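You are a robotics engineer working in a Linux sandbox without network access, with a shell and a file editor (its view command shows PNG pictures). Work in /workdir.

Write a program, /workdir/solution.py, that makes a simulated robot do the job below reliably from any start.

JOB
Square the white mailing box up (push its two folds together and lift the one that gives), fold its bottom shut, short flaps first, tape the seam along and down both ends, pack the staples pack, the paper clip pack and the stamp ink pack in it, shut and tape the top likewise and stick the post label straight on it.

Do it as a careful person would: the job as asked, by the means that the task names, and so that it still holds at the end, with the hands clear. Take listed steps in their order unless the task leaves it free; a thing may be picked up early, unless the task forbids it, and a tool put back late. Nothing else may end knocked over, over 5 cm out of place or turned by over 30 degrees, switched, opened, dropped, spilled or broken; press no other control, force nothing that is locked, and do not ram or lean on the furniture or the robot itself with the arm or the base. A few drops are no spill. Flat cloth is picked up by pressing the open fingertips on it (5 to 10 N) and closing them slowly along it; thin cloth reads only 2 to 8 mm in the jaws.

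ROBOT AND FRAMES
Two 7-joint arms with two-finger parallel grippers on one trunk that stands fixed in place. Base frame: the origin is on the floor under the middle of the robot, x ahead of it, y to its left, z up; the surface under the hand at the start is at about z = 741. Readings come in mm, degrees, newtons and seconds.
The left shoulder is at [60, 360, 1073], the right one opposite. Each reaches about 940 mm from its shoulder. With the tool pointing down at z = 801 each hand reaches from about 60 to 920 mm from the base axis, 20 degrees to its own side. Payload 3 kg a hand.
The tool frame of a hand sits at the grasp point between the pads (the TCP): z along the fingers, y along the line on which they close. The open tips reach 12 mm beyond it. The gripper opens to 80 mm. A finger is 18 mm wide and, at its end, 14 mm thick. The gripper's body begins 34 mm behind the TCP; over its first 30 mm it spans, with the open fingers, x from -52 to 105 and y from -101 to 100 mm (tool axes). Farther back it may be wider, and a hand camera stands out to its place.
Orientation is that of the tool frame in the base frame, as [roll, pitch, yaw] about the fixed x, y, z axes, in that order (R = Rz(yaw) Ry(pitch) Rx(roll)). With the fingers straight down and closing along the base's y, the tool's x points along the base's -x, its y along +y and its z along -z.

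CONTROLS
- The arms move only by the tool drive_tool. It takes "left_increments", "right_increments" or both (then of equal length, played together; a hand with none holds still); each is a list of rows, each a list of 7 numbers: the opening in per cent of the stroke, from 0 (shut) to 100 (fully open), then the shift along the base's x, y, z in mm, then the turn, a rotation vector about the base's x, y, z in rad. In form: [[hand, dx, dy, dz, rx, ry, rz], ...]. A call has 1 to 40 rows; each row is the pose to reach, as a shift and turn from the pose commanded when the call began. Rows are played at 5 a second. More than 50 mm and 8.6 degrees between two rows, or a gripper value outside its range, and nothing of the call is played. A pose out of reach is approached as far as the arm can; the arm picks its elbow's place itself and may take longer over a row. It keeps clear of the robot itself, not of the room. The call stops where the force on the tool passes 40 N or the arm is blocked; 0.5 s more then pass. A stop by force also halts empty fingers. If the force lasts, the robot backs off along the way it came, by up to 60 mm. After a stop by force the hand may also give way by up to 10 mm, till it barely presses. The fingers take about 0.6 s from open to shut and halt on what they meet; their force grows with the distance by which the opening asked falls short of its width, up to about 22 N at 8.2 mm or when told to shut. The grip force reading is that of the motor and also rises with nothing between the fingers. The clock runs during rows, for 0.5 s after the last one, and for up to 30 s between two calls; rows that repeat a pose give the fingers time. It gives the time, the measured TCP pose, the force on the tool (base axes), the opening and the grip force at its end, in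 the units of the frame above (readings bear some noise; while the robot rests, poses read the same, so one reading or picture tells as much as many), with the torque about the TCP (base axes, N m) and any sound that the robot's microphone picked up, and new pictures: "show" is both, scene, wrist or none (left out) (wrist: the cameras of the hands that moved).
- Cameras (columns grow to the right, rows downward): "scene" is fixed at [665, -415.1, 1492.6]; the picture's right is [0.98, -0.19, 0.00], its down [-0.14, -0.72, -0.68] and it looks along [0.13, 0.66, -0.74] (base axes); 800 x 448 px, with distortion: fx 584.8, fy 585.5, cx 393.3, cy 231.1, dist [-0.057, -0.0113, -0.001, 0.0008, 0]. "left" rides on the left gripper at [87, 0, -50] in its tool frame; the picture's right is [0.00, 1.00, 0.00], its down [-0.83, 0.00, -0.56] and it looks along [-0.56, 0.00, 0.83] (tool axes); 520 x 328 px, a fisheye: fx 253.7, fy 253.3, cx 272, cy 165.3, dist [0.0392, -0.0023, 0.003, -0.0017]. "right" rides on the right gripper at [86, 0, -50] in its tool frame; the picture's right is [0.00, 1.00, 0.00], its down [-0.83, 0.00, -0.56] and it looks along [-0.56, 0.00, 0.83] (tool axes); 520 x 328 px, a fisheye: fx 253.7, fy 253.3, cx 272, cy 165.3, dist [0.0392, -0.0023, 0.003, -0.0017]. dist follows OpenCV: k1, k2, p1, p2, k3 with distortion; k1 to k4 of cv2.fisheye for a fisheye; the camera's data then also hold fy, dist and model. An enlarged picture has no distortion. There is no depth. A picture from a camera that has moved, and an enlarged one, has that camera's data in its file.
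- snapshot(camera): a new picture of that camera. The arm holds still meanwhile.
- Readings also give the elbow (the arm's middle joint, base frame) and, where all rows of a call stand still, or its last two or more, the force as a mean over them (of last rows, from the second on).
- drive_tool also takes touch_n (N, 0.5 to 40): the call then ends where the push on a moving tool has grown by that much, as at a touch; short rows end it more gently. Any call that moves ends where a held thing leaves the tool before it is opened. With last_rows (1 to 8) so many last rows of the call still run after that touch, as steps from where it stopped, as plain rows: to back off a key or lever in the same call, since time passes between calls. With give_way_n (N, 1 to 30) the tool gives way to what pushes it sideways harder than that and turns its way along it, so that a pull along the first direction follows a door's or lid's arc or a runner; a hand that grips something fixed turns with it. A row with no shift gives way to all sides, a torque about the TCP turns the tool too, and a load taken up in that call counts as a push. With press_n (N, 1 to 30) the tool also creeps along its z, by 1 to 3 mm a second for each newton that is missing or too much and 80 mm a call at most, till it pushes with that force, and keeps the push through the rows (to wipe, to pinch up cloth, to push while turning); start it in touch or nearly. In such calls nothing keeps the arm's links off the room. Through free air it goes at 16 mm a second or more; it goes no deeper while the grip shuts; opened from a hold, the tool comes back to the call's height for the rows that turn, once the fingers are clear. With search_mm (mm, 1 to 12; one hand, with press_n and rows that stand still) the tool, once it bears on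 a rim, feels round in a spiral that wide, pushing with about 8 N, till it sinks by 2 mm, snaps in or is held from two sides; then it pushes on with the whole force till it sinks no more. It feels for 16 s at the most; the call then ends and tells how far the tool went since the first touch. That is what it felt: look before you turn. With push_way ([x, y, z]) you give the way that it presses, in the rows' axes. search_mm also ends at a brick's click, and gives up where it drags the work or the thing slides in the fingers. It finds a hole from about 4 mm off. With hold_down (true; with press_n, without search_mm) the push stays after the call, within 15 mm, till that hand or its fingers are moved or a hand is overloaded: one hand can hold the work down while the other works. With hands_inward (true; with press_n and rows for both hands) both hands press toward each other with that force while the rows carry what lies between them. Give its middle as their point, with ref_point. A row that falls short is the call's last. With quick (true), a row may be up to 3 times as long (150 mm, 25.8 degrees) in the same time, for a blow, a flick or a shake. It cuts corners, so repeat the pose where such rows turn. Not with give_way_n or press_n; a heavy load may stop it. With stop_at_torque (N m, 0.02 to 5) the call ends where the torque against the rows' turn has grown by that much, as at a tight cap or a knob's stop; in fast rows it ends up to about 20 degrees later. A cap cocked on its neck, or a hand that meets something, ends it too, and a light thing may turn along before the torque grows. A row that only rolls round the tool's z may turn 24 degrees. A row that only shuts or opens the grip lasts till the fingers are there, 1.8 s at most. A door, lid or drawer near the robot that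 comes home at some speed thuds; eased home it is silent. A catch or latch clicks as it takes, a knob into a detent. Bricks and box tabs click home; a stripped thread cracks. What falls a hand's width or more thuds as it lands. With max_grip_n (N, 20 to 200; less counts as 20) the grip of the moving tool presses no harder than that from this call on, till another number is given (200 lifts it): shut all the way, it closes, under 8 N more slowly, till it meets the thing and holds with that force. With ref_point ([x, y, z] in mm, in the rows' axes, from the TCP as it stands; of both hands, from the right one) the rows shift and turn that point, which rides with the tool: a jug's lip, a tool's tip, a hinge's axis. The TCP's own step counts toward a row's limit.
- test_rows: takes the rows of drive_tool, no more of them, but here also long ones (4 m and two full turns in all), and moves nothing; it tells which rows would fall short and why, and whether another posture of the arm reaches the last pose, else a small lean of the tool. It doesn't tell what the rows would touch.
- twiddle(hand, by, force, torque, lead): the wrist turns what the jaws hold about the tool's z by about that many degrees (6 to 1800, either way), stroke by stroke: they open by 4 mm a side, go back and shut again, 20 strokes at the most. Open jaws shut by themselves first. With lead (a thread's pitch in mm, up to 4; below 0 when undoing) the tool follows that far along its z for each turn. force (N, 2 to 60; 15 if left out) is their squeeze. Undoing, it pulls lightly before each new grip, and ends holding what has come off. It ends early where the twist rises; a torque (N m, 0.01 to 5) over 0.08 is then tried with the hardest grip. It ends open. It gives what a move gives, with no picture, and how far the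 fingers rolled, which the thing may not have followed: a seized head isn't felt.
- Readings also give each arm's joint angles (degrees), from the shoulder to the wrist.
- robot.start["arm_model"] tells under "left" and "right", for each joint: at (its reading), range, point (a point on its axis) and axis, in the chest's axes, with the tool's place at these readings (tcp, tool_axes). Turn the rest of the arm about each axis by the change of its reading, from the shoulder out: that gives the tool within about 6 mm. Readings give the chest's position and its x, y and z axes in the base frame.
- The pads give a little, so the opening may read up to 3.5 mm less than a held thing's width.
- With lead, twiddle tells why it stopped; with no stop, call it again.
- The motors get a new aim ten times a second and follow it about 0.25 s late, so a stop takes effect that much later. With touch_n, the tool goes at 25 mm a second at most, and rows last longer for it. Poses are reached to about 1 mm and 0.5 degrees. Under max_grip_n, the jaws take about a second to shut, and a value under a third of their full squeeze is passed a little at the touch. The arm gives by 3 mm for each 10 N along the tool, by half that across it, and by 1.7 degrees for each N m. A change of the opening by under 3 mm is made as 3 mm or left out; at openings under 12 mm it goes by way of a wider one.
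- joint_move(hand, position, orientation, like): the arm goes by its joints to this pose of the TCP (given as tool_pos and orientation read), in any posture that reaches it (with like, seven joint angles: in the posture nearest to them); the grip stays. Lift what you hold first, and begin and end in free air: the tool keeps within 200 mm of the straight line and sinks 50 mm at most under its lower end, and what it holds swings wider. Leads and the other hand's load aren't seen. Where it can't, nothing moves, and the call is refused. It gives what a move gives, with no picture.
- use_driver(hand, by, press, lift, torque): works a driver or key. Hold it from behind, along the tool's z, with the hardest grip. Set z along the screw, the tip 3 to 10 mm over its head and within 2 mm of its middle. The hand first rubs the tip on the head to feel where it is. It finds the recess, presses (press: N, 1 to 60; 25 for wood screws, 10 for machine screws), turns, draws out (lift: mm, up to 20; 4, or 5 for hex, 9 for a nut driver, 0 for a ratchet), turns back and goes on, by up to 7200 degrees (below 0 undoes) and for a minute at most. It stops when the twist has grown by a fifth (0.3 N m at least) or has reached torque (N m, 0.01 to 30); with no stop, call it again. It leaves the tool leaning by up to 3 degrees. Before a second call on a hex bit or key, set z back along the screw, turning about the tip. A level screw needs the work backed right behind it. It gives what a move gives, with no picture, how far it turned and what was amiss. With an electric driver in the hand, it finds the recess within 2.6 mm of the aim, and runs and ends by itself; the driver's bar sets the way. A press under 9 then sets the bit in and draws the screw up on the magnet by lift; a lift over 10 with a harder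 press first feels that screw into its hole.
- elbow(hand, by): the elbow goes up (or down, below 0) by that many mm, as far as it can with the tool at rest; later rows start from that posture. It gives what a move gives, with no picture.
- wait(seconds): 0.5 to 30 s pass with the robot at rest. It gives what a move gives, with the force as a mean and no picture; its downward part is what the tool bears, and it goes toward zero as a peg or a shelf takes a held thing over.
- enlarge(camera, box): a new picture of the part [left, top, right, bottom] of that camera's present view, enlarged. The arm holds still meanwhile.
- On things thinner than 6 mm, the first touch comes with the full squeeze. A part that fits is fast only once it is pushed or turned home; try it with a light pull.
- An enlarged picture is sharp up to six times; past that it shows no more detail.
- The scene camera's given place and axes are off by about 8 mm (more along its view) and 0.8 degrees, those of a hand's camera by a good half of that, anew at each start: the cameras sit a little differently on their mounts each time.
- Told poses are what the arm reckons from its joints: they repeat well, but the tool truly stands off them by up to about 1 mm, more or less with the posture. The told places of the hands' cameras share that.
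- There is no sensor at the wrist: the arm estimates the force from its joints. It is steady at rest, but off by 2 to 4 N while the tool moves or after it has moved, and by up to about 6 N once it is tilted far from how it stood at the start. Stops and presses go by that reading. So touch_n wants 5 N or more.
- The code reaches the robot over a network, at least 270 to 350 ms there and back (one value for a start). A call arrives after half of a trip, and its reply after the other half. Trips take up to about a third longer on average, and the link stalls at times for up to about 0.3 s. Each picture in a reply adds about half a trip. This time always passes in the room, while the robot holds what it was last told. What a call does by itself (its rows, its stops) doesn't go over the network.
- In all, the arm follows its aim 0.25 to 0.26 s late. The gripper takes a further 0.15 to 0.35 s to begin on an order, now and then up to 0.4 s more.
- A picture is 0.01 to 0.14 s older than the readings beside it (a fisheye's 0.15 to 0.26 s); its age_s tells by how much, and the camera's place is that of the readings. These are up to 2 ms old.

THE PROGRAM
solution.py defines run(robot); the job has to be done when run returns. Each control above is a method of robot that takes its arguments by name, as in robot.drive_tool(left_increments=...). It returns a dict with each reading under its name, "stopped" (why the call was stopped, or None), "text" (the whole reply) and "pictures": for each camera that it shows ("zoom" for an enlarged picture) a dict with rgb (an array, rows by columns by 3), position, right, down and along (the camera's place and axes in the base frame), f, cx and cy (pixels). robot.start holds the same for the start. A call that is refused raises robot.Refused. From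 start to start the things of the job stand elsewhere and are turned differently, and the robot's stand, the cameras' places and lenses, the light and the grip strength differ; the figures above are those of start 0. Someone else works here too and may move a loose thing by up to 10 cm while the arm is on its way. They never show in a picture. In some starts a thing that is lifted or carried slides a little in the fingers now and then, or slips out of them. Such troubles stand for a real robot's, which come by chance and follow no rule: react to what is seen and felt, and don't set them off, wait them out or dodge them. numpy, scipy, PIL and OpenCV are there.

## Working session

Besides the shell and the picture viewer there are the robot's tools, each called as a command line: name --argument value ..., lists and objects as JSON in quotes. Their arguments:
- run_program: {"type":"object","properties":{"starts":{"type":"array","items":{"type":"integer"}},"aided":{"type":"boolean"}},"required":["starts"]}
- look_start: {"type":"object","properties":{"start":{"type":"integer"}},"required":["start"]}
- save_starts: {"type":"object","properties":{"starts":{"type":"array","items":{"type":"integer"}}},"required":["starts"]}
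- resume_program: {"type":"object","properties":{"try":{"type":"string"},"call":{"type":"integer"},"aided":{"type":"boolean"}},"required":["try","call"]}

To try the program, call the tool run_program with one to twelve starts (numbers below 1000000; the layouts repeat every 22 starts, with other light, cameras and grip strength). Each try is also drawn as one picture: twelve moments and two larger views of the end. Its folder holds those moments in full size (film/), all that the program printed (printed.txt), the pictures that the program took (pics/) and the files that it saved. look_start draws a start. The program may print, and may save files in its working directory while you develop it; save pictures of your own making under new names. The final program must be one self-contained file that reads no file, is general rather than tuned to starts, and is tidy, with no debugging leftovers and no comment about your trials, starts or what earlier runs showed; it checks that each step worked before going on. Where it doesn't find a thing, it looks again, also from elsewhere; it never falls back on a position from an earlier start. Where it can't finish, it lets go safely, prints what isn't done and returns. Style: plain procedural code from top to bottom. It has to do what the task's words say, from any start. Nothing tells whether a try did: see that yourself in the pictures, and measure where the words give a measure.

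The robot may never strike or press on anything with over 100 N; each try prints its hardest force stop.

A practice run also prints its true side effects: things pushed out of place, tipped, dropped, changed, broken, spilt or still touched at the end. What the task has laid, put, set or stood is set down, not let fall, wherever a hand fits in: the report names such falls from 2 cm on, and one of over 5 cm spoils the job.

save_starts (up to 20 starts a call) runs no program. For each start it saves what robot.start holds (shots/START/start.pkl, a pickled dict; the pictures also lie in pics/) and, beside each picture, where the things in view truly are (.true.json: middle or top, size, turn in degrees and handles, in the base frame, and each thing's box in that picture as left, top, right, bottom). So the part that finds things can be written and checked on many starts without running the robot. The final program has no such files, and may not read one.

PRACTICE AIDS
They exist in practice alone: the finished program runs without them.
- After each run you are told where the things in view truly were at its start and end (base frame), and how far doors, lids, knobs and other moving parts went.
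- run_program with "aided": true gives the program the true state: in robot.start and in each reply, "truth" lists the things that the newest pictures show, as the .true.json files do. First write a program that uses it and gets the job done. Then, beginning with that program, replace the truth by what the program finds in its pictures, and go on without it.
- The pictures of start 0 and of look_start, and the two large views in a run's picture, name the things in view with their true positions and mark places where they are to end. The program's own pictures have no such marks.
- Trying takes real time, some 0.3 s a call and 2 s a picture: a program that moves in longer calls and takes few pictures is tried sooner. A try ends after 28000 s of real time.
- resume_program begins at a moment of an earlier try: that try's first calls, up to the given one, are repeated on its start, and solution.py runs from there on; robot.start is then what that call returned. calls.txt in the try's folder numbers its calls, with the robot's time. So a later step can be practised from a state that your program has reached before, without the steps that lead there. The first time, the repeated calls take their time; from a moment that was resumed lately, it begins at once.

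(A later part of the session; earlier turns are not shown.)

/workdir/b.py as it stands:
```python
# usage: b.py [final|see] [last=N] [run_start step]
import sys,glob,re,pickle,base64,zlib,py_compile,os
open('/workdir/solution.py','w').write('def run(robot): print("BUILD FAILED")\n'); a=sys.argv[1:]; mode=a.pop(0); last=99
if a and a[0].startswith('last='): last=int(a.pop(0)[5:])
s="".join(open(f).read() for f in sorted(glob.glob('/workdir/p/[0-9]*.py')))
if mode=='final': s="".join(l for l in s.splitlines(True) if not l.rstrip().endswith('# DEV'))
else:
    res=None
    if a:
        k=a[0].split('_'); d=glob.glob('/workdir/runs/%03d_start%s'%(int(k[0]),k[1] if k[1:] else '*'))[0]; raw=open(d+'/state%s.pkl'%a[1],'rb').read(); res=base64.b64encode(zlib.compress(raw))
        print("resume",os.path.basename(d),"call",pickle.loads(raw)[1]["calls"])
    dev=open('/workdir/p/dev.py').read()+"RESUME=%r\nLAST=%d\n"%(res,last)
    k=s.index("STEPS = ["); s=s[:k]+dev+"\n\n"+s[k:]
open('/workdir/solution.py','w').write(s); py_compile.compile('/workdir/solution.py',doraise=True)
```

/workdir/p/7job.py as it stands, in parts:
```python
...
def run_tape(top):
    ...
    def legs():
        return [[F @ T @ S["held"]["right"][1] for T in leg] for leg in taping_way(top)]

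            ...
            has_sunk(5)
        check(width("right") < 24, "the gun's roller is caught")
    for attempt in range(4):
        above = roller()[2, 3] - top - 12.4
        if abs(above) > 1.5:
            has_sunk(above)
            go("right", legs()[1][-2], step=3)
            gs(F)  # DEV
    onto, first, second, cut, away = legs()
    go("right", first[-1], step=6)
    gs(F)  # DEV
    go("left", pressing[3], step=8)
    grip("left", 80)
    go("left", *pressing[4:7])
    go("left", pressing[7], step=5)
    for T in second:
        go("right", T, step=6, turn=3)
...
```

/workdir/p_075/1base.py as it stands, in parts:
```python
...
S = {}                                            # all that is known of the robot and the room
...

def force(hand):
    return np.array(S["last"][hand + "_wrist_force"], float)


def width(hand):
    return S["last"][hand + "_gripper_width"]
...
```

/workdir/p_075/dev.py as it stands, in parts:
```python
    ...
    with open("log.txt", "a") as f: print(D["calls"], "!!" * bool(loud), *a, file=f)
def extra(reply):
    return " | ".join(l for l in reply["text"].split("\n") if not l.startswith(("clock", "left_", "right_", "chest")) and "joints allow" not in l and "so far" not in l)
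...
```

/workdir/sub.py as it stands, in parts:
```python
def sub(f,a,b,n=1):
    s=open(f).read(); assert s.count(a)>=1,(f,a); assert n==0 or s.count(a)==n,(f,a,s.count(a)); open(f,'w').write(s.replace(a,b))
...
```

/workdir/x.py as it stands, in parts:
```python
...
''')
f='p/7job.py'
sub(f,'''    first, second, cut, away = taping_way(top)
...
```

```bash
cd /workdir
cat p/5look.py p/6find.py
```

```text
def project(pic, P, mount=None):
    """Pixels of points in the base frame; the mount is the camera's shift (mm) and turn (degrees) from its told place."""
    mount = S["mount"][pic["name"]] if mount is None else mount
    q = at(inv(pic["told"] @ frame(mount[:3], Rotation.from_rotvec(mount[3:], degrees=True).as_matrix())), P)
    k = pic["dist"]
    if pic["model"] == "fisheye":
        r = np.sqrt(q[..., 0]**2 + q[..., 1]**2) + 1e-9
        t = np.arctan2(r, q[..., 2])
        s = np.where(t < 1.4, t * np.polyval([*k[::-1], 1], t * t), 9) / r
        u, v = q[..., 0] * s, q[..., 1] * s
    else:
        u, v = (q[..., i] / np.maximum(q[..., 2], 1) for i in (0, 1))
        r2 = np.minimum(u * u + v * v, 1.5)
        s = np.polyval([k[4], k[1], k[0], 1], r2)
        u, v = u * s + 2 * k[2] * u * v + k[3] * (r2 + 2 * u * u), v * s + k[2] * (r2 + 2 * v * v) + 2 * k[3] * u * v
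    return np.stack([pic["cx"] + pic["f"] * u, pic["cy"] + pic["fy"] * v], -1)


def develop(pic, camera):
    """Add to a picture what the search in it needs: its tones (brightness and two hues) and the arms that hide things."""
    r, g, b = cv2.split(np.log(cv2.GaussianBlur(np.asarray(pic["rgb"], np.float32), (0, 0), 0.7) + 12))
    tones = cv2.merge([(r + g + b) / 3, r - g, g - b])
    told = frame(pic["position"], np.column_stack([pic["right"], pic["down"], pic["along"]]))
    arms = np.vstack([np.c_[middles[0], radii + 3][:30] for middles, radii in (balls(hand, joints(hand)) for hand in HANDS)])
    arms = arms[np.linalg.norm(arms[:, :3] - told[:3, 3], axis=1) > arms[:, 3] + 35]
    return dict(pic, name=camera, told=told, tones=tones, arms=arms, maps={})


def pictures(cameras):
    return [develop(note(S["robot"].snapshot(camera=camera))["pictures"][camera], camera) for camera in cameras]


def in_view(pic, P, blocks):
    """Which points the picture shows, unhidden by the blocks and the arms."""
    eye = pic["told"][:3, 3]
    uv, far = project(pic, P), np.linalg.norm(P - eye, axis=1)
    rays = (P - eye) / far[:, None]
    shown = np.all((uv > 4) & (uv < np.array(pic["tones"].shape[1::-1]) - 5), 1) & (rays @ pic["told"][:3, 2] > cos(58))
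    middles, radii = pic["arms"][:, :3] - eye, pic["arms"][:, 3]
    along = np.clip(rays @ middles.T, 0, far[:, None])
    shown &= np.all(np.sum(middles**2, 1) - 2 * along * (rays @ middles.T) + along**2 > radii**2, 1)
    for T, half in blocks:
        start, way = at(inv(T), eye), rays @ T[:3, :3] + 1e-12
        middle, reach = -start / way, np.abs(np.maximum(half - 0.15, 0) / way)
        shown &= (middle - reach).max(1).clip(0) > np.minimum((middle + reach).min(1), far)
    return shown


def sample(image, uv):
    uv = np.asarray(uv, np.float32)
    return cv2.remap(image, uv[..., 0], uv[..., 1], cv2.INTER_LINEAR, borderMode=cv2.BORDER_REPLICATE)


def outline(blocks, spacing):
    """Marks along the blocks' free edges: the block's number, then the point and the edge's direction in its frame."""
    marks = []
    for i, (T, half) in enumerate(blocks):
        for axis, count in enumerate((2 * half / spacing).astype(int)):
            marks += [(i, *np.roll(((2 * k + 1) / count - 1, a, b), axis) * half, *np.eye(3)[axis])
                      for a in (-1, 1) for b in (-1, 1) for k in range(count)]
    marks = np.array(marks)
    P = marked(marks, blocks)[0]
    return marks[np.sum([distance(P, [b]) < 0.6 for b in blocks], 0) == 1]


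def marked(marks, blocks):
    T = np.array([T for T, half in blocks])[marks[:, 0].astype(int)]
    return T[:, :3, 3] + np.einsum("nij,nj->ni", T[:, :3, :3], marks[:, 1:4]), np.einsum("nij,nj->ni", T[:, :3, :3], marks[:, 4:])


def edge_profiles(pic, P, directions, reach):
    """For points on edges: their pixels, the way across, and how sharply the picture changes at each half pixel that way."""
    uv = project(pic, P)
    along = project(pic, P + directions) - uv
    along /= np.linalg.norm(along, axis=1, keepdims=True) + 1e-9
    across, steps = along[:, ::-1] * (-1, 1), np.arange(-reach - 1.5, reach + 1.6, 0.5)
    strip = sum(sample(pic["tones"], (uv + k * along)[:, None] + steps[:, None] * across[:, None]) for k in (-1.5, 0, 1.5)) / 3
    return uv, across, np.linalg.norm(strip[:, 4:] - strip[:, :-4], axis=2)


def peaks(change):
    """The offsets of the edges in profiles, and how clear they are (0 to 1)."""
    before, peak, after = change[:, :-2], change[:, 1:-1], change[:, 2:]
    steps = np.arange(peak.shape[1]) - peak.shape[1] // 2
    offsets = steps / 2 + np.clip((after - before) / (2 * peak - before - after + 1e-9), -1, 1) / 4
    return offsets, (peak >= before) * (peak >= after) * peak**2 / (peak**2 + 0.08**2)


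def matches(marks, blocks, pics, others, slack=1.5):
    """For each mark in view, how well it lies on an edge."""
    P, directions = marked(marks, blocks)
    found = [[]]
    for pic in pics:
        shown = in_view(pic, P, blocks + others)
        if shown.any():
            offsets, clear = peaks(edge_profiles(pic, P[shown], directions[shown], 2 * slack)[2])
            found.append(np.max(clear * np.exp(-(offsets / slack)**2), 1))
    return np.concatenate(found)


def sweep(J, clear, spread):
    """The change of the first three numbers, and then of each other one, that brings most marks onto edges."""
    middle = clear.shape[1] // 2
    near = np.pad(cv2.blur(cv2.dilate(clear.astype(np.float32), np.ones((1, 7))), (5, 1)), ((0, 0), (1, 1)), constant_values=0.2)
    span = np.minimum(2.5 * spread, 0.3 * middle / (np.sqrt(np.sum(J**2, 0) / (1 + np.sum(J != 0, 0))) + 1e-9))
    line, step = np.linspace(-1, 1, 13), np.zeros(len(spread))
    cube = np.stack(np.meshgrid(line, line, line), -1).reshape(-1, 3) @ np.diag(span)[:3]
    for changes in (cube, *(line[:, None] * d for d in np.diag(span)[3:]), cube[::3] / 5):
        columns = np.rint(2 * (step + changes) @ J.T).astype(int).clip(-middle - 1, middle + 1) + middle + 1
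        worth = near[np.arange(len(J)), columns].sum(1) - 0.5 * np.sum(((step + changes) / spread)**2, 1)
        step = step + changes[np.argmax(worth)]
    return step


def fit(model, start, spread, pics, others, reaches=(24, 12, 4, 2.5, 2), spacing=6):
    """Adjust the numbers of a model, which gives blocks and the cameras' mounts, till its edges lie on those in the pictures."""
    x, spread = np.array(start, float), np.array(spread, float)
    marks = outline(model(x)[0], spacing)
    for reach in reaches:
        models = [model(x + d) for d in np.vstack([0 * x, np.eye(len(x)) * 0.05])]
        points = [marked(marks, blocks) for blocks, mounts in models]
        S["mount"] = models[0][1]
        J, change = [], []
        for pic in pics:
            shown = in_view(pic, points[0][0], models[0][0] + others)
            if shown.any():
                pixels = np.array([project(pic, P[shown], mounts[pic["name"]]) for (P, d), (b, mounts) in zip(points, models)])
                uv, across, profiles = edge_profiles(pic, points[0][0][shown], points[0][1][shown], reach)
                J.append(np.sum((pixels[1:] - uv) * across, 2).T / 0.05)
                change.append(profiles)
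        if not J:
            break
        J, (offsets, clear) = np.vstack(J), peaks(np.vstack(change))
        if reach > 10:
            x += sweep(J, clear, spread)
            continue
        best = np.arange(len(J)), np.argmax(clear * np.exp(-(offsets / reach)**2), 1)
        offsets, clear, step = offsets[best], clear[best], 0 * x
        for scale in (1, 0.6, 0.4, 0.4):
            weights = 0.3 * clear / (1 + ((offsets - J @ step) / (scale * reach))**2)**2
            step = np.linalg.solve(J.T * weights @ J + np.diag(spread**-2), J.T @ (weights * offsets) + (start - x) / spread**2)
        x += step
    blocks, S["mount"] = model(x)
    found = matches(marks, blocks, pics, others)
    return x, found.sum() / (len(found) + 8)


def colour_map(pic, colour):
    """For each pixel, how surely it is of that colour."""
    if colour not in pic["maps"]:
        low, high = np.array(COLOURS[colour], np.float32).T
        tones = pic["tones"] - np.float32(S["white"][pic["name"]])
        pic["maps"][colour] = np.clip(0.5 + (np.minimum(tones - low, high - tones) / np.float32((0.2, 0.05, 0.05))).min(2), 0, 1)
    return pic["maps"][colour]


def coloured(pics, P, colour, blocks=()):
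    """The share of the points, unhidden by the box and the blocks, that have that colour; nan if too few are in view."""
    blocks = [*S["solids"]["box"], *blocks]
    seen = np.concatenate([sample(colour_map(pic, colour), project(pic, P)[None])[0][in_view(pic, P, blocks)] for pic in pics])
    return seen.mean() if len(seen) > min(len(P) / 4, 20) else np.nan


def contrast(pic, P):
    """By how much the darkest of the points are darker than most."""
    return np.ptp(np.percentile(sample(pic["tones"], project(pic, P)[None])[0, :, 0], (3, 60)))


def true_colours(parts, pics):
    """The share of the parts' faces that the pictures show in their own colours."""
    faces = [p for p in product((-1, -.6, 0, .6, 1), repeat=3) if np.sum(np.abs(p) == 1) == 1]
    shares = [coloured(pics, np.vstack([at(T, faces * half) for (T, half), c in parts if c == colour]), colour, [b for b, c in parts])
              for colour in {colour for b, colour in parts if colour}]
    return np.nan_to_num(shares).mean()


def open_view(pic):
    """The pixels that are not taken up by the arms."""
    if "open" not in pic["maps"]:
        mask, eye = np.ones(pic["tones"].shape[:2], np.float32), pic["told"][:3, 3]
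        for *middle, radius in pic["arms"]:
            if unit(middle - eye) @ pic["told"][:3, 2] > 0.5:
                rim = at(tool(middle, middle - eye, pic["told"][:3, 0]), [rot(Z, a) @ X * radius for a in range(0, 360, 30)])
                cv2.fillPoly(mask, [np.int32(project(pic, rim))], 0)
        pic["maps"]["open"] = np.pad(mask[1:-1, 1:-1], 1)
    return pic["maps"]["open"]


def likely_places(parts, places, pics, count):
    """Of many places, a few distinct ones where a thing's parts fall on their own colours in the pictures."""
    hits, seen = np.zeros((2, len(places)))
    rng, covers = np.random.default_rng(0), [b for b, colour in parts if not colour]
    for colour in sorted({colour for b, colour in parts if colour}):
        P = np.vstack([at(T, rng.beta(0.6, 0.6, (40, 3)) * 1.9 * half - 0.95 * half) for (T, half), c in parts if c == colour])
        uncovered = distance(P[:, None] + np.outer(range(6, 60, 2), Z), covers).min(1) > 2
        P = at_each(places, rng.permutation(P[uncovered])[:80])
        for pic in pics:
            both_maps = cv2.blur(cv2.merge([colour_map(pic, colour) * open_view(pic), open_view(pic)]), (5, 5))
            hit, shown = sample(both_maps, project(pic, P)).mean(1).T
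            hits, seen = hits + hit, seen + shown
    worth, best = hits / (seen + 0.15 * seen.max() + 1e-9), []
    for i in range(count):
        best.append(places[np.argmax(worth)])
        alike = (np.linalg.norm(places[:, :3, 3] - best[-1][:3, 3], axis=1) < 30) & (places[:, :3, 0] @ best[-1][:3, 0] > cos(17))
        worth[alike] = -1
    return best


def drum(x, y, radius, low, high, colour, count=6):
    side = radius * np.tan(np.pi / 2 / count)
    return [(block(frame((x, y, 0), rot(Z, 180 * i / count)), (-radius, -side, low), (radius, side, high)), colour) for i in range(count)]


def looks(name, form=None):
    """A thing's parts and their colours, in its own frame."""
    if name == "tape gun":
        handle = block(np.eye(4), (-291, 23, -13.5), (-163, 43, 13.5))
        ribbon = block(frame((-10.7, -5.4, 0), rot(Z, 117)), (0, -0.4, -24), (96, 0.4, 24))
        plate = [(block(frame((x, y, -29), rot(Z, turn)), 0 * Z, (length, breadth, 2.5)), "")
                 for x, y, turn, length, breadth in ((-180, 17, 0, 106, 57), (-180, 17, -4.6, 138, 36), (-11, 17, 138, 85, 28))]
        return ([(handle, "red"), (ribbon, "tape")] + plate + drum(-103.6, 59.6, 53.2, -23, 23, "tape")
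                + drum(-103.6, 59.6, 36.6, -24, 24, "red") + drum(0, 0, 12, -25, 25, "tape", 4))
    colours = {"box": ["card"] * 12 + ["tape"], "label feeder": ["dark", "paper"], "label": ["paper"], "leaflet": ["card"],
               "board": ["board"], "staples pack": ["blue"], "paper clip pack": ["yellow"], "stamp ink pack": ["red"]}
    return list(zip(shape(name, form), colours[name]))


def moved(F, x):
    return level(F) @ frame((x[0], x[1], 0), rot(Z, x[2])) @ inv(level(F)) @ F


def around(F, xs, ys, turns):
    places = np.array([moved(F, (0, 0, turn)) for turn in turns])[:, None].repeat(len(xs) * len(ys), 1)
    places[:, :, :3, 3] = at(level(F), [(x, y, 0) for x in xs for y in ys])
    return places.reshape(-1, 4, 4)


def all_over(name):
    """Places for a thing all over the table; for a pack, none at the gun, whose handle is much like one."""
    height, step, turns = {"tape gun": (29, 20, range(-138, -40, 8)), "label feeder": (75, 20, range(-48, 49, 8)),
                           "box": (0, 25, range(-48, 49, 8) if S["form"]["stance"] == "lying" else range(-90, 90, 10)),
                           "leaflet": (0, 20, range(-18, 19, 6)), "board": (0, 20, range(-18, 19, 6))}.get(name, (8, 15, range(0, 180, 20)))
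    if name == "tape gun" and name in S["at"]:
        step, turns = 25, range(0, 360, 12)
    places = around(shifted(S["at"]["table"], height * Z), range(0, 520, step), range(-1200, 0, step), turns)
    return places[distance(places[:, :3, 3], S["solids"].get("tape gun", [])) > 60] if name in PACKS else places


def flaps_free(form):
    return form["stance"] in ("standing", "upright") and not form["taped"]


def hiding(name):
    """The blocks that may hide a thing."""
    return solids("table", "room", "board", "label", name, *["wings"] * (name == "box")) + carried()


def settle(name, F, pics, form):
    """Fit a thing that stands about there; gives how well it fits, its place and the box's form."""
    own = [b for b, colour in looks(name)]
    start, spread = [0, 0, 0], [12, 12, 6]
    if name == "box":
        start += [form["shear"]] + form["upper"]
        spread += [0.01 if form["shear"] < 5 else 5 if form["stance"] == "lying" else 3] + [8 if flaps_free(form) else 0.01] * 4
    if name in PACKS and F[2, 3] < S["at"]["table"][2, 3] + 14:
        F = shifted(F, (S["at"]["table"][2, 3] - F[2, 3]) * Z)
        F = shifted(F, 8 * Z * (distance(F[:3, 3], S["solids"].get("board", [])) < 2))

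    def form_of(x):
        return dict(form, shear=x[3], upper=list(x[4:])) if name == "box" else form

    def model(x):
        return [(moved(F, x) @ T, half) for T, half in (shape(name, form_of(x)) if name == "box" else own)], S["mount"]

    x, match = fit(model, start, spread, pics, hiding(name), spacing=6 if name in ("box", "leaflet") else 3.5)
    return match, moved(F, x), form_of(x)


def flap_angles(F, form, pics):
    """Try each upper flap at all its angles and keep the one that the pictures show."""
    upper = list(form["upper"])
    for side in (0, 2, 1, 3):
        angles, worth = np.r_[upper[side], np.arange(-100, 111, 7)], []
        for angle in angles:
            blocks = [(F @ T, half) for T, half in shape("box", dict(form, upper=upper[:side] + [angle] + upper[side + 1:]))]
            flap = [blocks.pop(3 * side + 1)]
            worth.append(np.sum(matches(outline(flap, 8), flap, pics, blocks, 2.5) - 0.45) + 5 * (not worth))
        upper[side] = angles[np.argmax(worth)]
    return upper


def search(name, pics, places=None):
    """The best fit of a thing in the pictures, near its last place or at one of the places given."""
    fits, form = [], S["form"]
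    if places is None:
        steps, turns = range(-120, 121, 15), range(-88, 89, 16) if name in PACKS else range(-40, 41, 8)
        fits, places = [settle(name, S["at"][name], pics, form)], around(S["at"][name], steps, steps, turns)
    favour = 0.05 * len(fits)
    fits += [settle(name, F, pics, form) for F in likely_places(looks(name), places, pics, 4)]
    if name == "box" and form["stance"] == "lying" and "box" in S["homes"] and max(found[0] for found in fits) < ENOUGH:
        for other in [dict(form, shear=shear) for shear in (2, 14, 26, 45, 65, 90)]:
            fits += [settle(name, F, pics, other) for F in likely_places(looks(name, other), places, pics, 2)]
    match, F, form = max(fits, key=lambda found: found[0] + favour * (found is fits[0]))
    if name == "box" and flaps_free(form):
        upper = flap_angles(F, form, pics)
        if upper != form["upper"]:
            return settle(name, F, pics, dict(form, upper=upper))
    return match, F, form


def search_fallen(name, pics):
    """The best fit of a thing that has fallen: on any of its sides, on the table or on something else, and maybe askew."""
    def pose(x):
        return spot @ frame((x[0], x[1], x[3]), Rotation.from_rotvec((x[4], x[5], x[2]), degrees=True).as_matrix()) @ rest

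    def model(x):
        return [(pose(x) @ T, half) for T, half in own], S["mount"]

    own, fits = [b for b, colour in looks(name)], []
    rim = marked(outline(own, 8), own)[0]
    if name in PACKS:
        sides, steps, turns = product((Z, Y, X), (4, 40)), range(-210, 211, 14), range(0, 180, 20)
    else:
        sides = product((Z, -Z, (.35, -.94, 0), (.11, .99, 0), (-.77, -.64, 0)), (0, 30))
        steps, turns = range(-280, 281, 20), range(0, 360, 12)
    for up, height in sides:
        rest = inv(tool(rim.mean(0), up, X + 0.01 * Y))
        ground = frame((*middle_of(name)[:2], S["at"]["table"][2, 3] + height - at(rest, rim)[:, 2].min()))
        parts = [((rest @ T, half), colour) for (T, half), colour in looks(name)]
        for spot in likely_places(parts, around(ground, steps, steps, turns), pics, 2):
            x, match = fit(model, np.zeros(6), (12, 12, 8, 10, 7, 7), pics, hiding(name), (24, 24, 12, 12, 5, 4, 2.5, 2), 3.5)
            share = true_colours([((pose(x) @ T, half), colour) for (T, half), colour in looks(name)], pics)
            fits.append((match * min(1, share / 0.65), pose(x)))
            D.setdefault("fits", []).append("%.0f/%.0f" % (100 * match, 100 * share))  # DEV
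    log("  fits", *D.pop("fits"))  # DEV
    return max(fits, key=lambda found: found[0])


def locate(name, pics, places=None, enough=ENOUGH):
    """Take note of where the pictures show a thing, if they do."""
    match, F, form = search(name, pics, places)
    seen(name, pics, match, F, form, "locate" if places is None else "all")  # DEV
    if match > enough:
        S["form"] = form
        put(name, F)
    return match > enough


def still_there(name, hands):
    """Whether a thing is where it was; the place of a small one is made more exact."""
    pics = pictures([*hands] + ["scene"] * (name == "box"))
    match, F, form = search(name, pics)
    seen(name, pics, match, F, form, "check")  # DEV
    there = match > 0.8 * ENOUGH and close(F, S["at"][name], *((8, 4) if name == "box" else (12, 8)))
    if there and name != "box":
        put(name, F)
    return there


def seen_hold(hand, camera):
    """The hand's hold on its load as a camera shows it: the load may have slid and turned between the pads."""
    name, hold = S["held"][hand]

    def slid(x):
        return hold @ frame((x[0], 0, x[1]), rot(Y, x[2]))

    def model(x):
        return [(measured(hand) @ inv(slid(x)) @ T, half) for (T, half), colour in looks(name)], S["mount"]

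    pics = pictures([camera])
    x, match = fit(model, [0, 0, 0], [4, 3, 5], pics, [], spacing=2.5)
    for guess in product((-6, 6), (-18, -6, 6), (-8, 0, 8)) if match < 0.62 else ():
        other, other_match = fit(model, guess, [4, 3, 5], pics, [], spacing=2.5)
        if other_match > match + 0.03:
            x, match = other, other_match
    held(hand, pics, x, match)  # DEV
    return slid(x) if match > 0.8 * ENOUGH else hold


def guess_white(pic):
    """The tones of white card in a camera, judged from the table's wood."""
    tones = pic["tones"][::2, ::2].reshape(-1, 3)
    tones = tones[tones[:, 0] > np.percentile(tones[:, 0], 98) - 0.7]
    wood = tones[tones[:, 2] > np.percentile(tones[:, 2], 85)]
    return np.median(wood, 0) - (-0.3, 0.055, 0.185)


def find_table(pics, height):
    """The table's front left corner, where the wood ends at the floor and at the wall."""
    def rim(off, z):
        return [(off, y, z) for y in range(-1160, -20, 60)] + [(x, y, 0) for x in range(20, 380, 45) for y in (-off, off - 1200)]

    F = frame((525, 570, height))
    for xs, ys, turns, off in ((np.arange(-250, 251, 20),) * 2 + (np.arange(-27, 28, 2), 25), (np.arange(-32, 33, 4),) * 2 + (np.arange(-3, 3.1, 0.3), 6)):
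        places = around(F, xs, ys, turns)
        worth = np.zeros(len(places))
        for pic in pics:
            maps = cv2.blur(cv2.merge([colour_map(pic, "wood"), open_view(pic)]), (7, 7))
            on, beside = (sample(maps, project(pic, at_each(places, P))) for P in (rim(off, 0), rim(-off, -27)))
            worth += np.sum((on - beside)[..., 0] * (on * beside)[..., 1], 1)
        F = places[np.argmax(worth)]
    log("table", F[:3, 3], heading(F[:, 0]), worth.max())  # DEV
    if worth.max() > 10:
        put("table", F)
        put("room", F)
    return worth.max() > 10


def calibrate(pics, doubt):
    """Fit the cameras' mounts, and their white, to the flat box, whose height is in doubt by that much."""
    F, blocks = S["at"]["box"], shape("box")

    def place(x):
        return F @ frame(x[:3], rot(Z, x[3]))

    def model(x):
        return [(place(x) @ T, half) for T, half in blocks], dict(zip((*HANDS, "scene"), x[4:].reshape(3, 6)))

    spread = [30, 30, doubt, 10] + ([4.5] * 3 + [0.3] * 3) * 2 + [8, 8, 15, 0.6, 0.6, 0.6]
    x, match = fit(model, np.zeros(22), spread, pics, [], (10, 10, 10, 8, 5, 3, 2, 2))
    put("box", place(x))
    each = [matches(outline(blocks, 6), S["solids"]["box"], [pic], []) for pic in pics]
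    log("calibrate", x[:4], "%.2f" % match, [(len(m), round(m.mean(), 2)) for m in each if len(m)], x[4:])  # DEV
    if min([match] + [found.mean() for found in each if len(found) > 100]) < ENOUGH:
        return False
    P = at(place(x), [(a, b, 10) for a in range(-100, 101, 20) for b in range(-240, 100, 20)])
    for camera in S["mount"]:
        tones = np.vstack([sample(pic["tones"], project(pic, P)[None])[0][in_view(pic, P, [])] for pic in pics if pic["name"] == camera])
        if len(tones) > 20:
            S["white"][camera] = np.median(tones, 0)
    for pic in pics:
        pic["maps"].clear()
    return True
```

```bash
cd /workdir && python3 b.py final && python3 - <<'E'
import ast,re,collections
s=open('solution.py').read(); t=ast.parse(s)
names=collections.Counter(n.id for n in ast.walk(t) if isinstance(n,ast.Name) and isinstance(n.ctx,ast.Load))
for n in t.body:
    if isinstance(n,(ast.FunctionDef,ast.ClassDef)) and not names[n.name]: print("unused",n.name)
    if isinstance(n,ast.Assign):
        for x in ast.walk(n.targets[0]):
            if isinstance(x,ast.Name) and not names[x.id]: print("unused",x.id)
import builtins
glob={n.name for n in t.body if isinstance(n,(ast.FunctionDef,ast.ClassDef))}|{x.id for n in t.body if isinstance(n,ast.Assign) for x in ast.walk(n) if isinstance(x,ast.Name)}|{(a.asname or a.name) for n in t.body if isinstance(n,(ast.Import,ast.ImportFrom)) for a in n.names}|set(dir(builtins))
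for f in t.body:
    if isinstance(f,ast.FunctionDef):
        st={x.id for x in ast.walk(f) if isinstance(x,ast.Name) and isinstance(x.ctx,ast.Store)}|{x.arg for x in ast.walk(f) if isinstance(x,ast.arg)}|{x.name for x in ast.walk(f) if isinstance(x,(ast.FunctionDef,ast.ExceptHandler)) and x is not f and x.name}
        ld={x.id for x in ast.walk(f) if isinstance(x,ast.Name) and isinstance(x.ctx,ast.Load)}
        if st-ld: print(f.name,"unused locals",st-ld)
        if ld-st-glob: print(f.name,"UNDEFINED",ld-st-glob)
print(len(s.splitlines()),max(map(len,s.splitlines())))
E
grep -n "#" solution.py
```

```text
unused force
unused run
note unused locals {'hold'}
pieces unused locals {'row'}
park unused locals {'z'}
pack_hold unused locals {'breadth', 'end', 'z'}
stowing_way unused locals {'breadth', 'lean'}
middle_of unused locals {'half'}
outline unused locals {'T'}
marked unused locals {'half'}
fit unused locals {'b'}
likely_places unused locals {'i'}
settle unused locals {'colour'}
still_there unused locals {'form'}
seen_hold unused locals {'colour'}
approach unused locals {'attempt'}
survey unused locals {'attempt'}
best_place unused locals {'finer'}
run_tape unused locals {'onto'}
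find_pack unused locals {'breadth', 'attempt'}
1862 155
12:TABLE_HEIGHT = 741                                # about; it is felt before the work begins
13:TIP = (9, 0, 12)                                  # the fingertips' edge on the camera's side
14:HALF_L, HALF_W, HALF_H, FLAP = 110, 75.5, 50.5, 75    # the box: inside length and width, long flaps' hinges, flaps
15:LABEL_SIDE = 42                                   # from the seam to the label's middle
16:STANDING, UPRIGHT = 176.5, 102.5                  # the height of the rim: the box on its open flaps, on its shut bottom
18:STOWAGE = {                                       # in the box: the gripped end's place and foot, from it to the jaws, the hand's lean
20:COLOURS = {                                       # against white card, in logs: brightness, red to green, green to blue
25:ENOUGH = 0.42                                     # the share of its edges by which a thing is known
26:S = {}                                            # all that is known of the robot and the room
596:GUN_HOLD = tool((-175, 33, 0), -Z, -X)            # the gun's frame: at the roller, x from the handle, y toward the roll
1749:    with suppress(Trouble):                       # the label may jerk at the jaws as they shut
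```

```bash
cd /workdir && python3 - <<'E'
from sub import *
sub('p/1base.py','''def force(hand):
    return np.array(S["last"][hand + "_wrist_force"], float)


''','')
sub('p/dev.py','def extra(reply):','''def force(hand):
    return np.array(S["last"][hand + "_wrist_force"], float)
def extra(reply):''')
sub('p/7job.py','onto, first, second, cut, away = legs()','first, second, cut, away = legs()[1:]')
s=open('p/1base.py').read()
if not s.startswith('"""'):
    open('p/1base.py','w').write('''"""Square up a mailing box, tape its bottom, pack it, tape its top and label it.

From top to bottom: poses and moves, the arms' postures and routes, the hands' ways for each step, the things' shapes,
finding things in pictures, and the steps of the job. Lengths are in mm, angles in degrees, poses 4 x 4 matrices.
"""
'''+s)
E
python3 b.py final && python3 -c "
import runpy; m=runpy.run_path('solution.py'); print(len(m['STEPS']))" && rm -rf p_078 && cp -r p p_078 && cp solution.py final_078.py
```

```text
21
```

run_program --starts '[100,101,102,103,104,105,106,107,108,109,110,111]'

```text
start 100: the program ran to its end; ended at 1381 s after 677 calls; force stops 0; side effects: none; picture: runs/078_start100/film.png
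truly, at the start (base frame, mm): white mailing box middle [730.0, 11.0, 743.0], turned -87.0 degrees; staples pack middle [768.0, 323.0, 767.0], turned -83.0 degrees; white mailing box inside top [685.0, 9.0, 820.0], turned -87.0 degrees; paper clip pack middle [858.0, 327.0, 764.0], turned -93.0 degrees; stamp ink pack middle [818.0, 230.0, 767.0], turned 1.0 degrees; post label middle [856.0, -315.0, 816.0], turned -91.0 degrees; white mailing box back bottom flap middle [650.0, -144.0, 752.0], turned to 0.0 degrees (shut 90.0, open 0.0); white mailing box right bottom flap middle [656.0, -178.0, 746.0], turned to -0.0 degrees (shut 90.0, open 0.0); order board middle [815.0, 285.0, 745.0], turned -87.0 degrees; red tape gun middle [665.0, -378.0, 770.0], turned -70.0 degrees; white mailing box back wall middle [738.0, -138.0, 752.0], turned to 178.0 degrees (shut 90.0, open 0.0); white mailing box right wall middle [740.0, -174.0, 746.0], turned to 2.0 degrees (shut 90.0, open 0.0); white mailing box front bottom flap middle [641.0, 6.0, 743.0], turned to 0.0 degrees (shut 90.0, open 0.0); white mailing box left bottom flap middle [643.0, 41.0, 750.0], turned to 0.0 degrees (shut 90.0, open 0.0)
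truly, at the end (base frame, mm): white mailing box middle [668.0, -45.0, 794.0], turned 174.0 degrees; post label middle [689.0, 73.0, 846.0], turned -96.0 degrees; red tape gun middle [664.0, -371.0, 770.0], turned -70.0 degrees; white mailing box right top flap middle [600.0, 41.0, 838.0], turned to 93.2 degrees (shut 90.0, open 0.0); white mailing box front top flap middle [672.0, -7.0, 844.0], turned to 90.3 degrees (shut 90.0, open 0.0); white mailing box back top flap middle [674.0, 70.0, 844.0], turned to 90.4 degrees (shut 90.0, open 0.0); white mailing box right wall middle [562.0, 44.0, 794.0], turned to 87.5 degrees (shut 90.0, open 0.0); white mailing box back wall middle [679.0, 108.0, 794.0], turned to 92.5 degrees (shut 90.0, open 0.0)
truly, parts that move: white mailing box back bottom flap turns from 90 (shut) to 0 (open) degrees: 0 at the start, -0.1 to 90.4 on the way, 90 at the end; white mailing box right bottom flap turns from 90 (shut) to 0 (open) degrees: -0 at the start, -0.1 to 154.1 on the way, 90.4 at the end; white mailing box back wall turns from 90 (shut) to 0 (open) degrees: 178 at the start, 45 to 178 on the way, 92.5 at the end; white mailing box right wall turns from 90 (shut) to 0 (open) degrees: 2 at the start, 2 to 135 on the way, 87.5 at the end; white mailing box front bottom flap turns from 90 (shut) to 0 (open) degrees: 0 at the start, 0 to 90.4 on the way, 90 at the end; white mailing box left bottom flap turns from 90 (shut) to 0 (open) degrees: 0 at the start, 0 to 152 on the way, 89.7 at the end; white mailing box back top flap turns from 90 (shut) to 0 (open) degrees: 0 at the start, -106.4 to 90.4 on the way, 90.4 at the end; white mailing box right top flap turns from 90 (shut) to 0 (open) degrees: -0 at the start, -0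 to 153.8 on the way, 93.2 at the end

start 101: the program ran to its end; ended at 300 s after 174 calls; force stops 2, the hardest at 52 N; side effects: none; picture: runs/078_start101/film.png
truly, at the start (base frame, mm): white mailing box middle [724.0, -136.0, 749.0], turned -86.0 degrees; staples pack middle [827.0, 139.0, 772.0], turned -98.0 degrees; white mailing box inside top [679.0, -139.0, 825.0], turned -86.0 degrees; paper clip pack middle [915.0, 119.0, 769.0], turned -108.0 degrees; stamp ink pack middle [850.0, 36.0, 772.0], turned -14.0 degrees; post label middle [765.0, -531.0, 822.0], turned -98.0 degrees; white mailing box back bottom flap middle [646.0, -291.0, 757.0], turned to 0.2 degrees (shut 90.0, open 0.0); white mailing box front bottom flap middle [635.0, -142.0, 749.0], turned to 0.0 degrees (shut 90.0, open 0.0); white mailing box left bottom flap middle [636.0, -107.0, 755.0], turned to 0.0 degrees (shut 90.0, open 0.0); white mailing box back wall middle [734.0, -285.0, 757.0], turned to 178.0 degrees (shut 90.0, open 0.0); red tape gun middle [604.0, -532.0, 775.0], turned -111.0 degrees; white mailing box left wall middle [721.0, -101.0, 755.0], turned to 2.0 degrees (shut 90.0, open 0.0); white mailing box back top flap middle [823.0, -279.0, 757.0], turned to 0.0 degrees (shut 90.0, open 0.0); white mailing box front top flap middle [812.0, -129.0, 749.0], turned to 0.0 degrees (shut 90.0, open 0.0); white mailing box left top flap middle [806.0, -95.0, 755.0], turned to 0.0 degrees (shut 90.0, open 0.0); label feeder middle [797.0, -535.0, 784.0], turned -98.0 degrees
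truly, at the end (base frame, mm): white mailing box middle [631.0, -93.0, 748.0], turned -88.0 degrees; staples pack middle [827.0, 139.0, 772.0], turned -99.0 degrees; white mailing box inside top [586.0, -94.0, 825.0], turned -88.0 degrees; paper clip pack middle [914.0, 119.0, 769.0], turned -109.0 degrees; stamp ink pack middle [850.0, 36.0, 772.0], turned -15.0 degrees; post label middle [765.0, -531.0, 822.0], turned -98.0 degrees; red tape gun middle [600.0, -536.0, 775.0], turned -105.0 degrees; white mailing box back bottom flap middle [547.0, -246.0, 757.0], turned to 0.5 degrees (shut 90.0, open 0.0); white mailing box back wall middle [635.0, -243.0, 757.0], turned to 178.0 degrees (shut 90.0, open 0.0)
truly, parts that move: white mailing box back bottom flap turns from 90 (shut) to 0 (open) degrees: 0.2 at the start, 0.2 to 0.5 on the way, 0.5 at the end; white mailing box front bottom flap turns from 90 (shut) to 0 (open) degrees: 0 at the start, 0 to 0 on the way, 0 at the end; white mailing box left bottom flap turns from 90 (shut) to 0 (open) degrees: 0 at the start, 0 to 0.4 on the way, 0.4 at the end; white mailing box back wall turns from 90 (shut) to 0 (open) degrees: 178 at the start, 178 to 178 on the way, 178 at the end; white mailing box left wall turns from 90 (shut) to 0 (open) degrees: 2 at the start, 2 to 2 on the way, 2 at the end; white mailing box back top flap turns from 90 (shut) to 0 (open) degrees: 0 at the start, 0 to 0 on the way, 0 at the end; white mailing box front top flap turns from 90 (shut) to 0 (open) degrees: 0 at the start, 0 to 0.1 on the way, 0.1 at the end; white mailing box left top flap turns from 90 (shut) to 0 (open) degrees: 0 at the start, 0 to 0 on the way, 0 at the end
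Could not lift its fold: a finger came down on the box.
Could not lift its fold: stopped in row 3 (right hand): the force on the tool passed its limit at 48 N (the readings are from after the stop); the commanded pose is now the measured one.
Could not lift its fold: a finger came down on the box.
Could not lift its fold: stopped in row 3 (right hand): the force on the tool passed its limit at 52 N (the readings are from after the stop); the commanded pose is now the measured one.
Could not lift its fold: a finger came down on the box.
Not done: lift its fold; square it up; stand it bottom up; fold the bottom's short flaps; turn it for taping; fold the bottom's long flaps; tape the bottom; turn it over; spread the top's long flaps; turn it for packing; pack the staples pack; pack the paper clip pack; pack the stamp ink pack; fold the top's short flaps; turn it back for taping; fold the top's long flaps; tape the top; stick the label on; press the label down

start 102: the program ran to its end; ended at 1429 s after 676 calls; force stops 0; side effects: none; picture: runs/078_start102/film.png
truly, at the start (base frame, mm): staples pack middle [811.0, 267.0, 764.0], turned -89.0 degrees; white mailing box inside top [687.0, -6.0, 817.0], turned -103.0 degrees; paper clip pack middle [901.0, 262.0, 761.0], turned -99.0 degrees; stamp ink pack middle [851.0, 169.0, 764.0], turned -5.0 degrees; post label middle [825.0, -370.0, 813.0], turned -68.0 degrees; white mailing box back bottom flap middle [609.0, -142.0, 749.0], turned to 0.0 degrees (shut 90.0, open 0.0); white mailing box right bottom flap middle [605.0, -177.0, 743.0], turned to -0.0 degrees (shut 90.0, open 0.0); white mailing box back wall middle [696.0, -163.0, 749.0], turned to 178.0 degrees (shut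 90.0, open 0.0); white mailing box right wall middle [687.0, -197.0, 743.0], turned to 2.0 degrees (shut 90.0, open 0.0); white mailing box left bottom flap middle [656.0, 37.0, 747.0], turned to 0.0 degrees (shut 90.0, open 0.0); white mailing box front bottom flap middle [644.0, 4.0, 740.0], turned to 0.0 degrees (shut 90.0, open 0.0); white mailing box back top flap middle [782.0, -183.0, 749.0], turned to 0.0 degrees (shut 90.0, open 0.0); white mailing box right top flap middle [770.0, -216.0, 743.0], turned to -0.0 degrees (shut 90.0, open 0.0); white mailing box left wall middle [738.0, 17.0, 747.0], turned to 2.0 degrees (shut 90.0, open 0.0); order board middle [854.0, 224.0, 742.0], turned -93.0 degrees; white mailing box front top flap middle [817.0, -37.0, 740.0], turned to 0.0 degrees (shut 90.0, open 0.0)
truly, at the end (base frame, mm): white mailing box middle [649.0, -109.0, 791.0], turned 168.0 degrees; post label middle [670.0, 7.0, 843.0], turned -102.0 degrees; red tape gun middle [625.0, -461.0, 767.0], turned -85.0 degrees; white mailing box right top flap middle [590.0, -16.0, 835.0], turned to 93.6 degrees (shut 90.0, open 0.0); white mailing box front top flap middle [657.0, -71.0, 841.0], turned to 90.3 degrees (shut 90.0, open 0.0); white mailing box back top flap middle [667.0, 6.0, 841.0], turned to 90.4 degrees (shut 90.0, open 0.0); white mailing box back wall middle [675.0, 43.0, 791.0], turned to 92.5 degrees (shut 90.0, open 0.0); white mailing box right wall middle [553.0, -10.0, 791.0], turned to 87.5 degrees (shut 90.0, open 0.0)
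truly, parts that move: white mailing box back bottom flap turns from 90 (shut) to 0 (open) degrees: 0 at the start, 0 to 90.4 on the way, 90 at the end; white mailing box right bottom flap turns from 90 (shut) to 0 (open) degrees: -0 at the start, -0.1 to 153.2 on the way, 90 at the end; white mailing box back wall turns from 90 (shut) to 0 (open) degrees: 178 at the start, 45 to 178 on the way, 92.5 at the end; white mailing box right wall turns from 90 (shut) to 0 (open) degrees: 2 at the start, 2 to 135 on the way, 87.5 at the end; white mailing box left bottom flap turns from 90 (shut) to 0 (open) degrees: 0 at the start, 0 to 151.8 on the way, 89.7 at the end; white mailing box front bottom flap turns from 90 (shut) to 0 (open) degrees: 0 at the start, 0 to 90.4 on the way, 90 at the end; white mailing box back top flap turns from 90 (shut) to 0 (open) degrees: 0 at the start, -106.2 to 90.4 on the way, 90.4 at the end; white mailing box right top flap turns from 90 (shut) to 0 (open) degrees: -0 at the start, -0 to 154.4 on the way, 93.6 at the end

start 103: the program ran to its end; ended at 1473 s after 697 calls; force stops 0; side effects: none; picture: runs/078_start103/film.png
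truly, at the start (base frame, mm): white mailing box middle [701.0, -101.0, 735.0], turned -70.0 degrees; staples pack middle [796.0, 181.0, 758.0], turned -96.0 degrees; white mailing box inside top [659.0, -117.0, 811.0], turned -70.0 degrees; paper clip pack middle [885.0, 165.0, 756.0], turned -106.0 degrees; stamp ink pack middle [824.0, 79.0, 759.0], turned -12.0 degrees; post label middle [748.0, -431.0, 808.0], turned -119.0 degrees; white mailing box back bottom flap middle [669.0, -273.0, 744.0], turned to 0.0 degrees (shut 90.0, open 0.0); white mailing box back wall middle [753.0, -242.0, 744.0], turned to 178.0 degrees (shut 90.0, open 0.0); label feeder middle [777.0, -448.0, 770.0], turned -119.0 degrees; white mailing box front bottom flap middle [617.0, -132.0, 735.0], turned to 0.0 degrees (shut 90.0, open 0.0); white mailing box left bottom flap middle [609.0, -98.0, 741.0], turned to 0.0 degrees (shut 90.0, open 0.0); order board middle [834.0, 134.0, 737.0], turned -100.0 degrees; red tape gun middle [569.0, -534.0, 762.0], turned -104.0 degrees; white mailing box back top flap middle [836.0, -211.0, 744.0], turned to 0.0 degrees (shut 90.0, open 0.0); white mailing box left wall middle [689.0, -68.0, 741.0], turned to 2.0 degrees (shut 90.0, open 0.0); white mailing box left top flap middle [768.0, -39.0, 741.0], turned to 0.0 degrees (shut 90.0, open 0.0)
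truly, at the end (base frame, mm): white mailing box middle [642.0, -13.0, 785.0], turned -17.0 degrees; post label middle [631.0, -44.0, 838.0], turned -107.0 degrees; red tape gun middle [572.0, -530.0, 762.0], turned -104.0 degrees; white mailing box back top flap middle [615.0, -125.0, 836.0], turned to 90.3 degrees (shut 90.0, open 0.0); white mailing box back wall middle [604.0, -162.0, 785.0], turned to 92.3 degrees (shut 90.0, open 0.0); white mailing box front top flap middle [631.0, -50.0, 836.0], turned to 90.3 degrees (shut 90.0, open 0.0); white mailing box left top flap middle [553.0, -65.0, 830.0], turned to 93.0 degrees (shut 90.0, open 0.0); white mailing box left wall middle [516.0, -55.0, 785.0], turned to 87.7 degrees (shut 90.0, open 0.0)
truly, parts that move: white mailing box back bottom flap turns from 90 (shut) to 0 (open) degrees: 0 at the start, 0 to 90.4 on the way, 90 at the end; white mailing box back wall turns from 90 (shut) to 0 (open) degrees: 178 at the start, 45 to 178 on the way, 92.3 at the end; white mailing box front bottom flap turns from 90 (shut) to 0 (open) degrees: 0 at the start, -0.1 to 90.4 on the way, 90 at the end; white mailing box left bottom flap turns from 90 (shut) to 0 (open) degrees: 0 at the start, 0 to 151.1 on the way, 89.7 at the end; white mailing box back top flap turns from 90 (shut) to 0 (open) degrees: 0 at the start, -108.7 to 90.4 on the way, 90.3 at the end; white mailing box left wall turns from 90 (shut) to 0 (open) degrees: 2 at the start, 2 to 135 on the way, 87.7 at the end; white mailing box left top flap turns from 90 (shut) to 0 (open) degrees: 0 at the start, 0 to 153.4 on the way, 93 at the end; white mailing box front top flap turns from 90 (shut) to 0 (open) degrees: 0 at the start, -106.9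 to 90.4 on the way, 90.3 at the end

start 104: the program ran to its end; ended at 1487 s after 689 calls; force stops 0; side effects: none; picture: runs/078_start104/film.png
truly, at the start (base frame, mm): staples pack middle [685.0, 530.0, 774.0], turned -70.0 degrees; white mailing box inside top [646.0, 195.0, 827.0], turned -92.0 degrees; paper clip pack middle [772.0, 555.0, 771.0], turned -80.0 degrees; stamp ink pack middle [755.0, 451.0, 774.0], turned 14.0 degrees; post label middle [904.0, -104.0, 823.0], turned -93.0 degrees; white mailing box right bottom flap middle [598.0, 12.0, 752.0], turned to -0.0 degrees (shut 90.0, open 0.0); white mailing box back bottom flap middle [596.0, 47.0, 759.0], turned to 0.0 degrees (shut 90.0, open 0.0); white mailing box left bottom flap middle [607.0, 232.0, 756.0], turned to 0.0 degrees (shut 90.0, open 0.0); white mailing box front bottom flap middle [601.0, 197.0, 750.0], turned to 0.0 degrees (shut 90.0, open 0.0); white mailing box right wall middle [683.0, 8.0, 752.0], turned to 2.0 degrees (shut 90.0, open 0.0); white mailing box left wall middle [692.0, 229.0, 756.0], turned to 2.0 degrees (shut 90.0, open 0.0); white mailing box back wall middle [685.0, 44.0, 759.0], turned to 178.0 degrees (shut 90.0, open 0.0)
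truly, at the end (base frame, mm): white mailing box middle [671.0, 173.0, 801.0], turned -12.0 degrees; post label middle [664.0, 139.0, 853.0], turned -102.0 degrees; red tape gun middle [722.0, -216.0, 777.0], turned -75.0 degrees; white mailing box left top flap middle [586.0, 115.0, 845.0], turned to 92.8 degrees (shut 90.0, open 0.0); white mailing box left wall middle [548.0, 121.0, 801.0], turned to 87.5 degrees (shut 90.0, open 0.0); white mailing box back wall middle [644.0, 22.0, 800.0], turned to 92.5 degrees (shut 90.0, open 0.0); white mailing box back top flap middle [652.0, 59.0, 851.0], turned to 90.3 degrees (shut 90.0, open 0.0); white mailing box front top flap middle [663.0, 136.0, 851.0], turned to 90.3 degrees (shut 90.0, open 0.0)
truly, parts that move: white mailing box right bottom flap turns from 90 (shut) to 0 (open) degrees: -0 at the start, -0.2 to 152.2 on the way, 89.7 at the end; white mailing box back bottom flap turns from 90 (shut) to 0 (open) degrees: 0 at the start, -0.2 to 90.4 on the way, 90 at the end; white mailing box left bottom flap turns from 90 (shut) to 0 (open) degrees: 0 at the start, 0 to 153.1 on the way, 89.9 at the end; white mailing box front bottom flap turns from 90 (shut) to 0 (open) degrees: 0 at the start, 0 to 90.4 on the way, 90 at the end; white mailing box right wall turns from 90 (shut) to 0 (open) degrees: 2 at the start, 2 to 135 on the way, 87.5 at the end; white mailing box left wall turns from 90 (shut) to 0 (open) degrees: 2 at the start, 2 to 135 on the way, 87.5 at the end; white mailing box back wall turns from 90 (shut) to 0 (open) degrees: 178 at the start, 45 to 178 on the way, 92.5 at the end; white mailing box back top flap turns from 90 (shut) to 0 (open) degrees: 0 at the start, -106.7 to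 90.4 on the way, 90.3 at the end

start 105: the program ran to its end; ended at 968 s after 473 calls; force stops 0; side effects: none; picture: runs/078_start105/film.png
truly, at the start (base frame, mm): white mailing box middle [729.0, -132.0, 736.0], turned -100.0 degrees; staples pack middle [804.0, 198.0, 759.0], turned -87.0 degrees; white mailing box inside top [685.0, -125.0, 812.0], turned -100.0 degrees; paper clip pack middle [894.0, 196.0, 756.0], turned -97.0 degrees; stamp ink pack middle [848.0, 102.0, 759.0], turned -3.0 degrees; post label middle [760.0, -489.0, 808.0], turned -105.0 degrees; white mailing box back bottom flap middle [615.0, -264.0, 744.0], turned to 0.1 degrees (shut 90.0, open 0.0); white mailing box right bottom flap middle [613.0, -299.0, 737.0], turned to -0.0 degrees (shut 90.0, open 0.0); order board middle [849.0, 157.0, 737.0], turned -91.0 degrees; white mailing box front bottom flap middle [642.0, -116.0, 736.0], turned to 0.0 degrees (shut 90.0, open 0.0); white mailing box left bottom flap middle [652.0, -82.0, 742.0], turned to 0.0 degrees (shut 90.0, open 0.0); white mailing box back wall middle [702.0, -280.0, 744.0], turned to 178.0 degrees (shut 90.0, open 0.0); white mailing box right wall middle [696.0, -314.0, 737.0], turned to 2.0 degrees (shut 90.0, open 0.0); white mailing box left wall middle [735.0, -98.0, 742.0], turned to 2.0 degrees (shut 90.0, open 0.0); red tape gun middle [607.0, -505.0, 762.0], turned -89.0 degrees; white mailing box back top flap middle [790.0, -296.0, 744.0], turned to 0.0 degrees (shut 90.0, open 0.0)
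truly, at the end (base frame, mm): white mailing box middle [593.0, -15.0, 786.0], turned 47.0 degrees; staples pack middle [635.0, -52.0, 755.0], turned 137.0 degrees; white mailing box inside top [649.0, -67.0, 741.0], turned 47.0 degrees; paper clip pack middle [683.0, -95.0, 752.0], turned -132.0 degrees; stamp ink pack middle [848.0, 102.0, 759.0], turned -3.0 degrees; post label middle [760.0, -489.0, 808.0], turned -105.0 degrees; white mailing box left top flap middle [575.0, -147.0, 871.0], turned to 0.1 degrees (shut 90.0, open 0.0); white mailing box front top flap middle [568.0, 8.0, 854.0], turned to -62.3 degrees (shut 90.0, open 0.0); red tape gun middle [607.0, -503.0, 762.0], turned -90.0 degrees; white mailing box left wall middle [575.0, -147.0, 786.0], turned to 87.9 degrees (shut 90.0, open 0.0); white mailing box right top flap middle [727.0, 17.0, 871.0], turned to -0.0 degrees (shut 90.0, open 0.0); white mailing box back top flap middle [734.0, -138.0, 853.0], turned to -63.6 degrees (shut 90.0, open 0.0); white mailing box right wall middle [727.0, 17.0, 786.0], turned to 87.9 degrees (shut 90.0, open 0.0)
truly, parts that move: white mailing box back bottom flap turns from 90 (shut) to 0 (open) degrees: 0.1 at the start, 0.1 to 90.4 on the way, 90.2 at the end; white mailing box right bottom flap turns from 90 (shut) to 0 (open) degrees: -0 at the start, -0.1 to 153.7 on the way, 90.2 at the end; white mailing box front bottom flap turns from 90 (shut) to 0 (open) degrees: 0 at the start, 0 to 90.4 on the way, 90.2 at the end; white mailing box left bottom flap turns from 90 (shut) to 0 (open) degrees: 0 at the start, 0 to 151.5 on the way, 89.9 at the end; white mailing box back wall turns from 90 (shut) to 0 (open) degrees: 178 at the start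, 45 to 178 on the way, 92.1 at the end; white mailing box right wall turns from 90 (shut) to 0 (open) degrees: 2 at the start, 2 to 135 on the way, 87.9 at the end; white mailing box left wall turns from 90 (shut) to 0 (open) degrees: 2 at the start, 2 to 135 on the way, 87.9 at the end; white mailing box back top flap turns from 90 (shut) to 0 (open) degrees: 0 at the start, -107.7 to 1.1 on the way, -63.6 at the end
Could not pack the stamp ink pack: the left arm cannot reach its work.
Could not pack the stamp ink pack: the left arm cannot reach its work.
Could not pack the stamp ink pack: the left arm cannot reach its work.
Could not pack the stamp ink pack: the left arm cannot reach its work.
Could not pack the stamp ink pack: the left arm cannot reach its work.
Not done: pack the stamp ink pack; fold the top's short flaps; turn it back for taping; fold the top's long flaps; tape the top; stick the label on; press the label down

start 106: the program ran to its end; ended at 1412 s after 689 calls; force stops 0; side effects: none; picture: runs/078_start106/film.png
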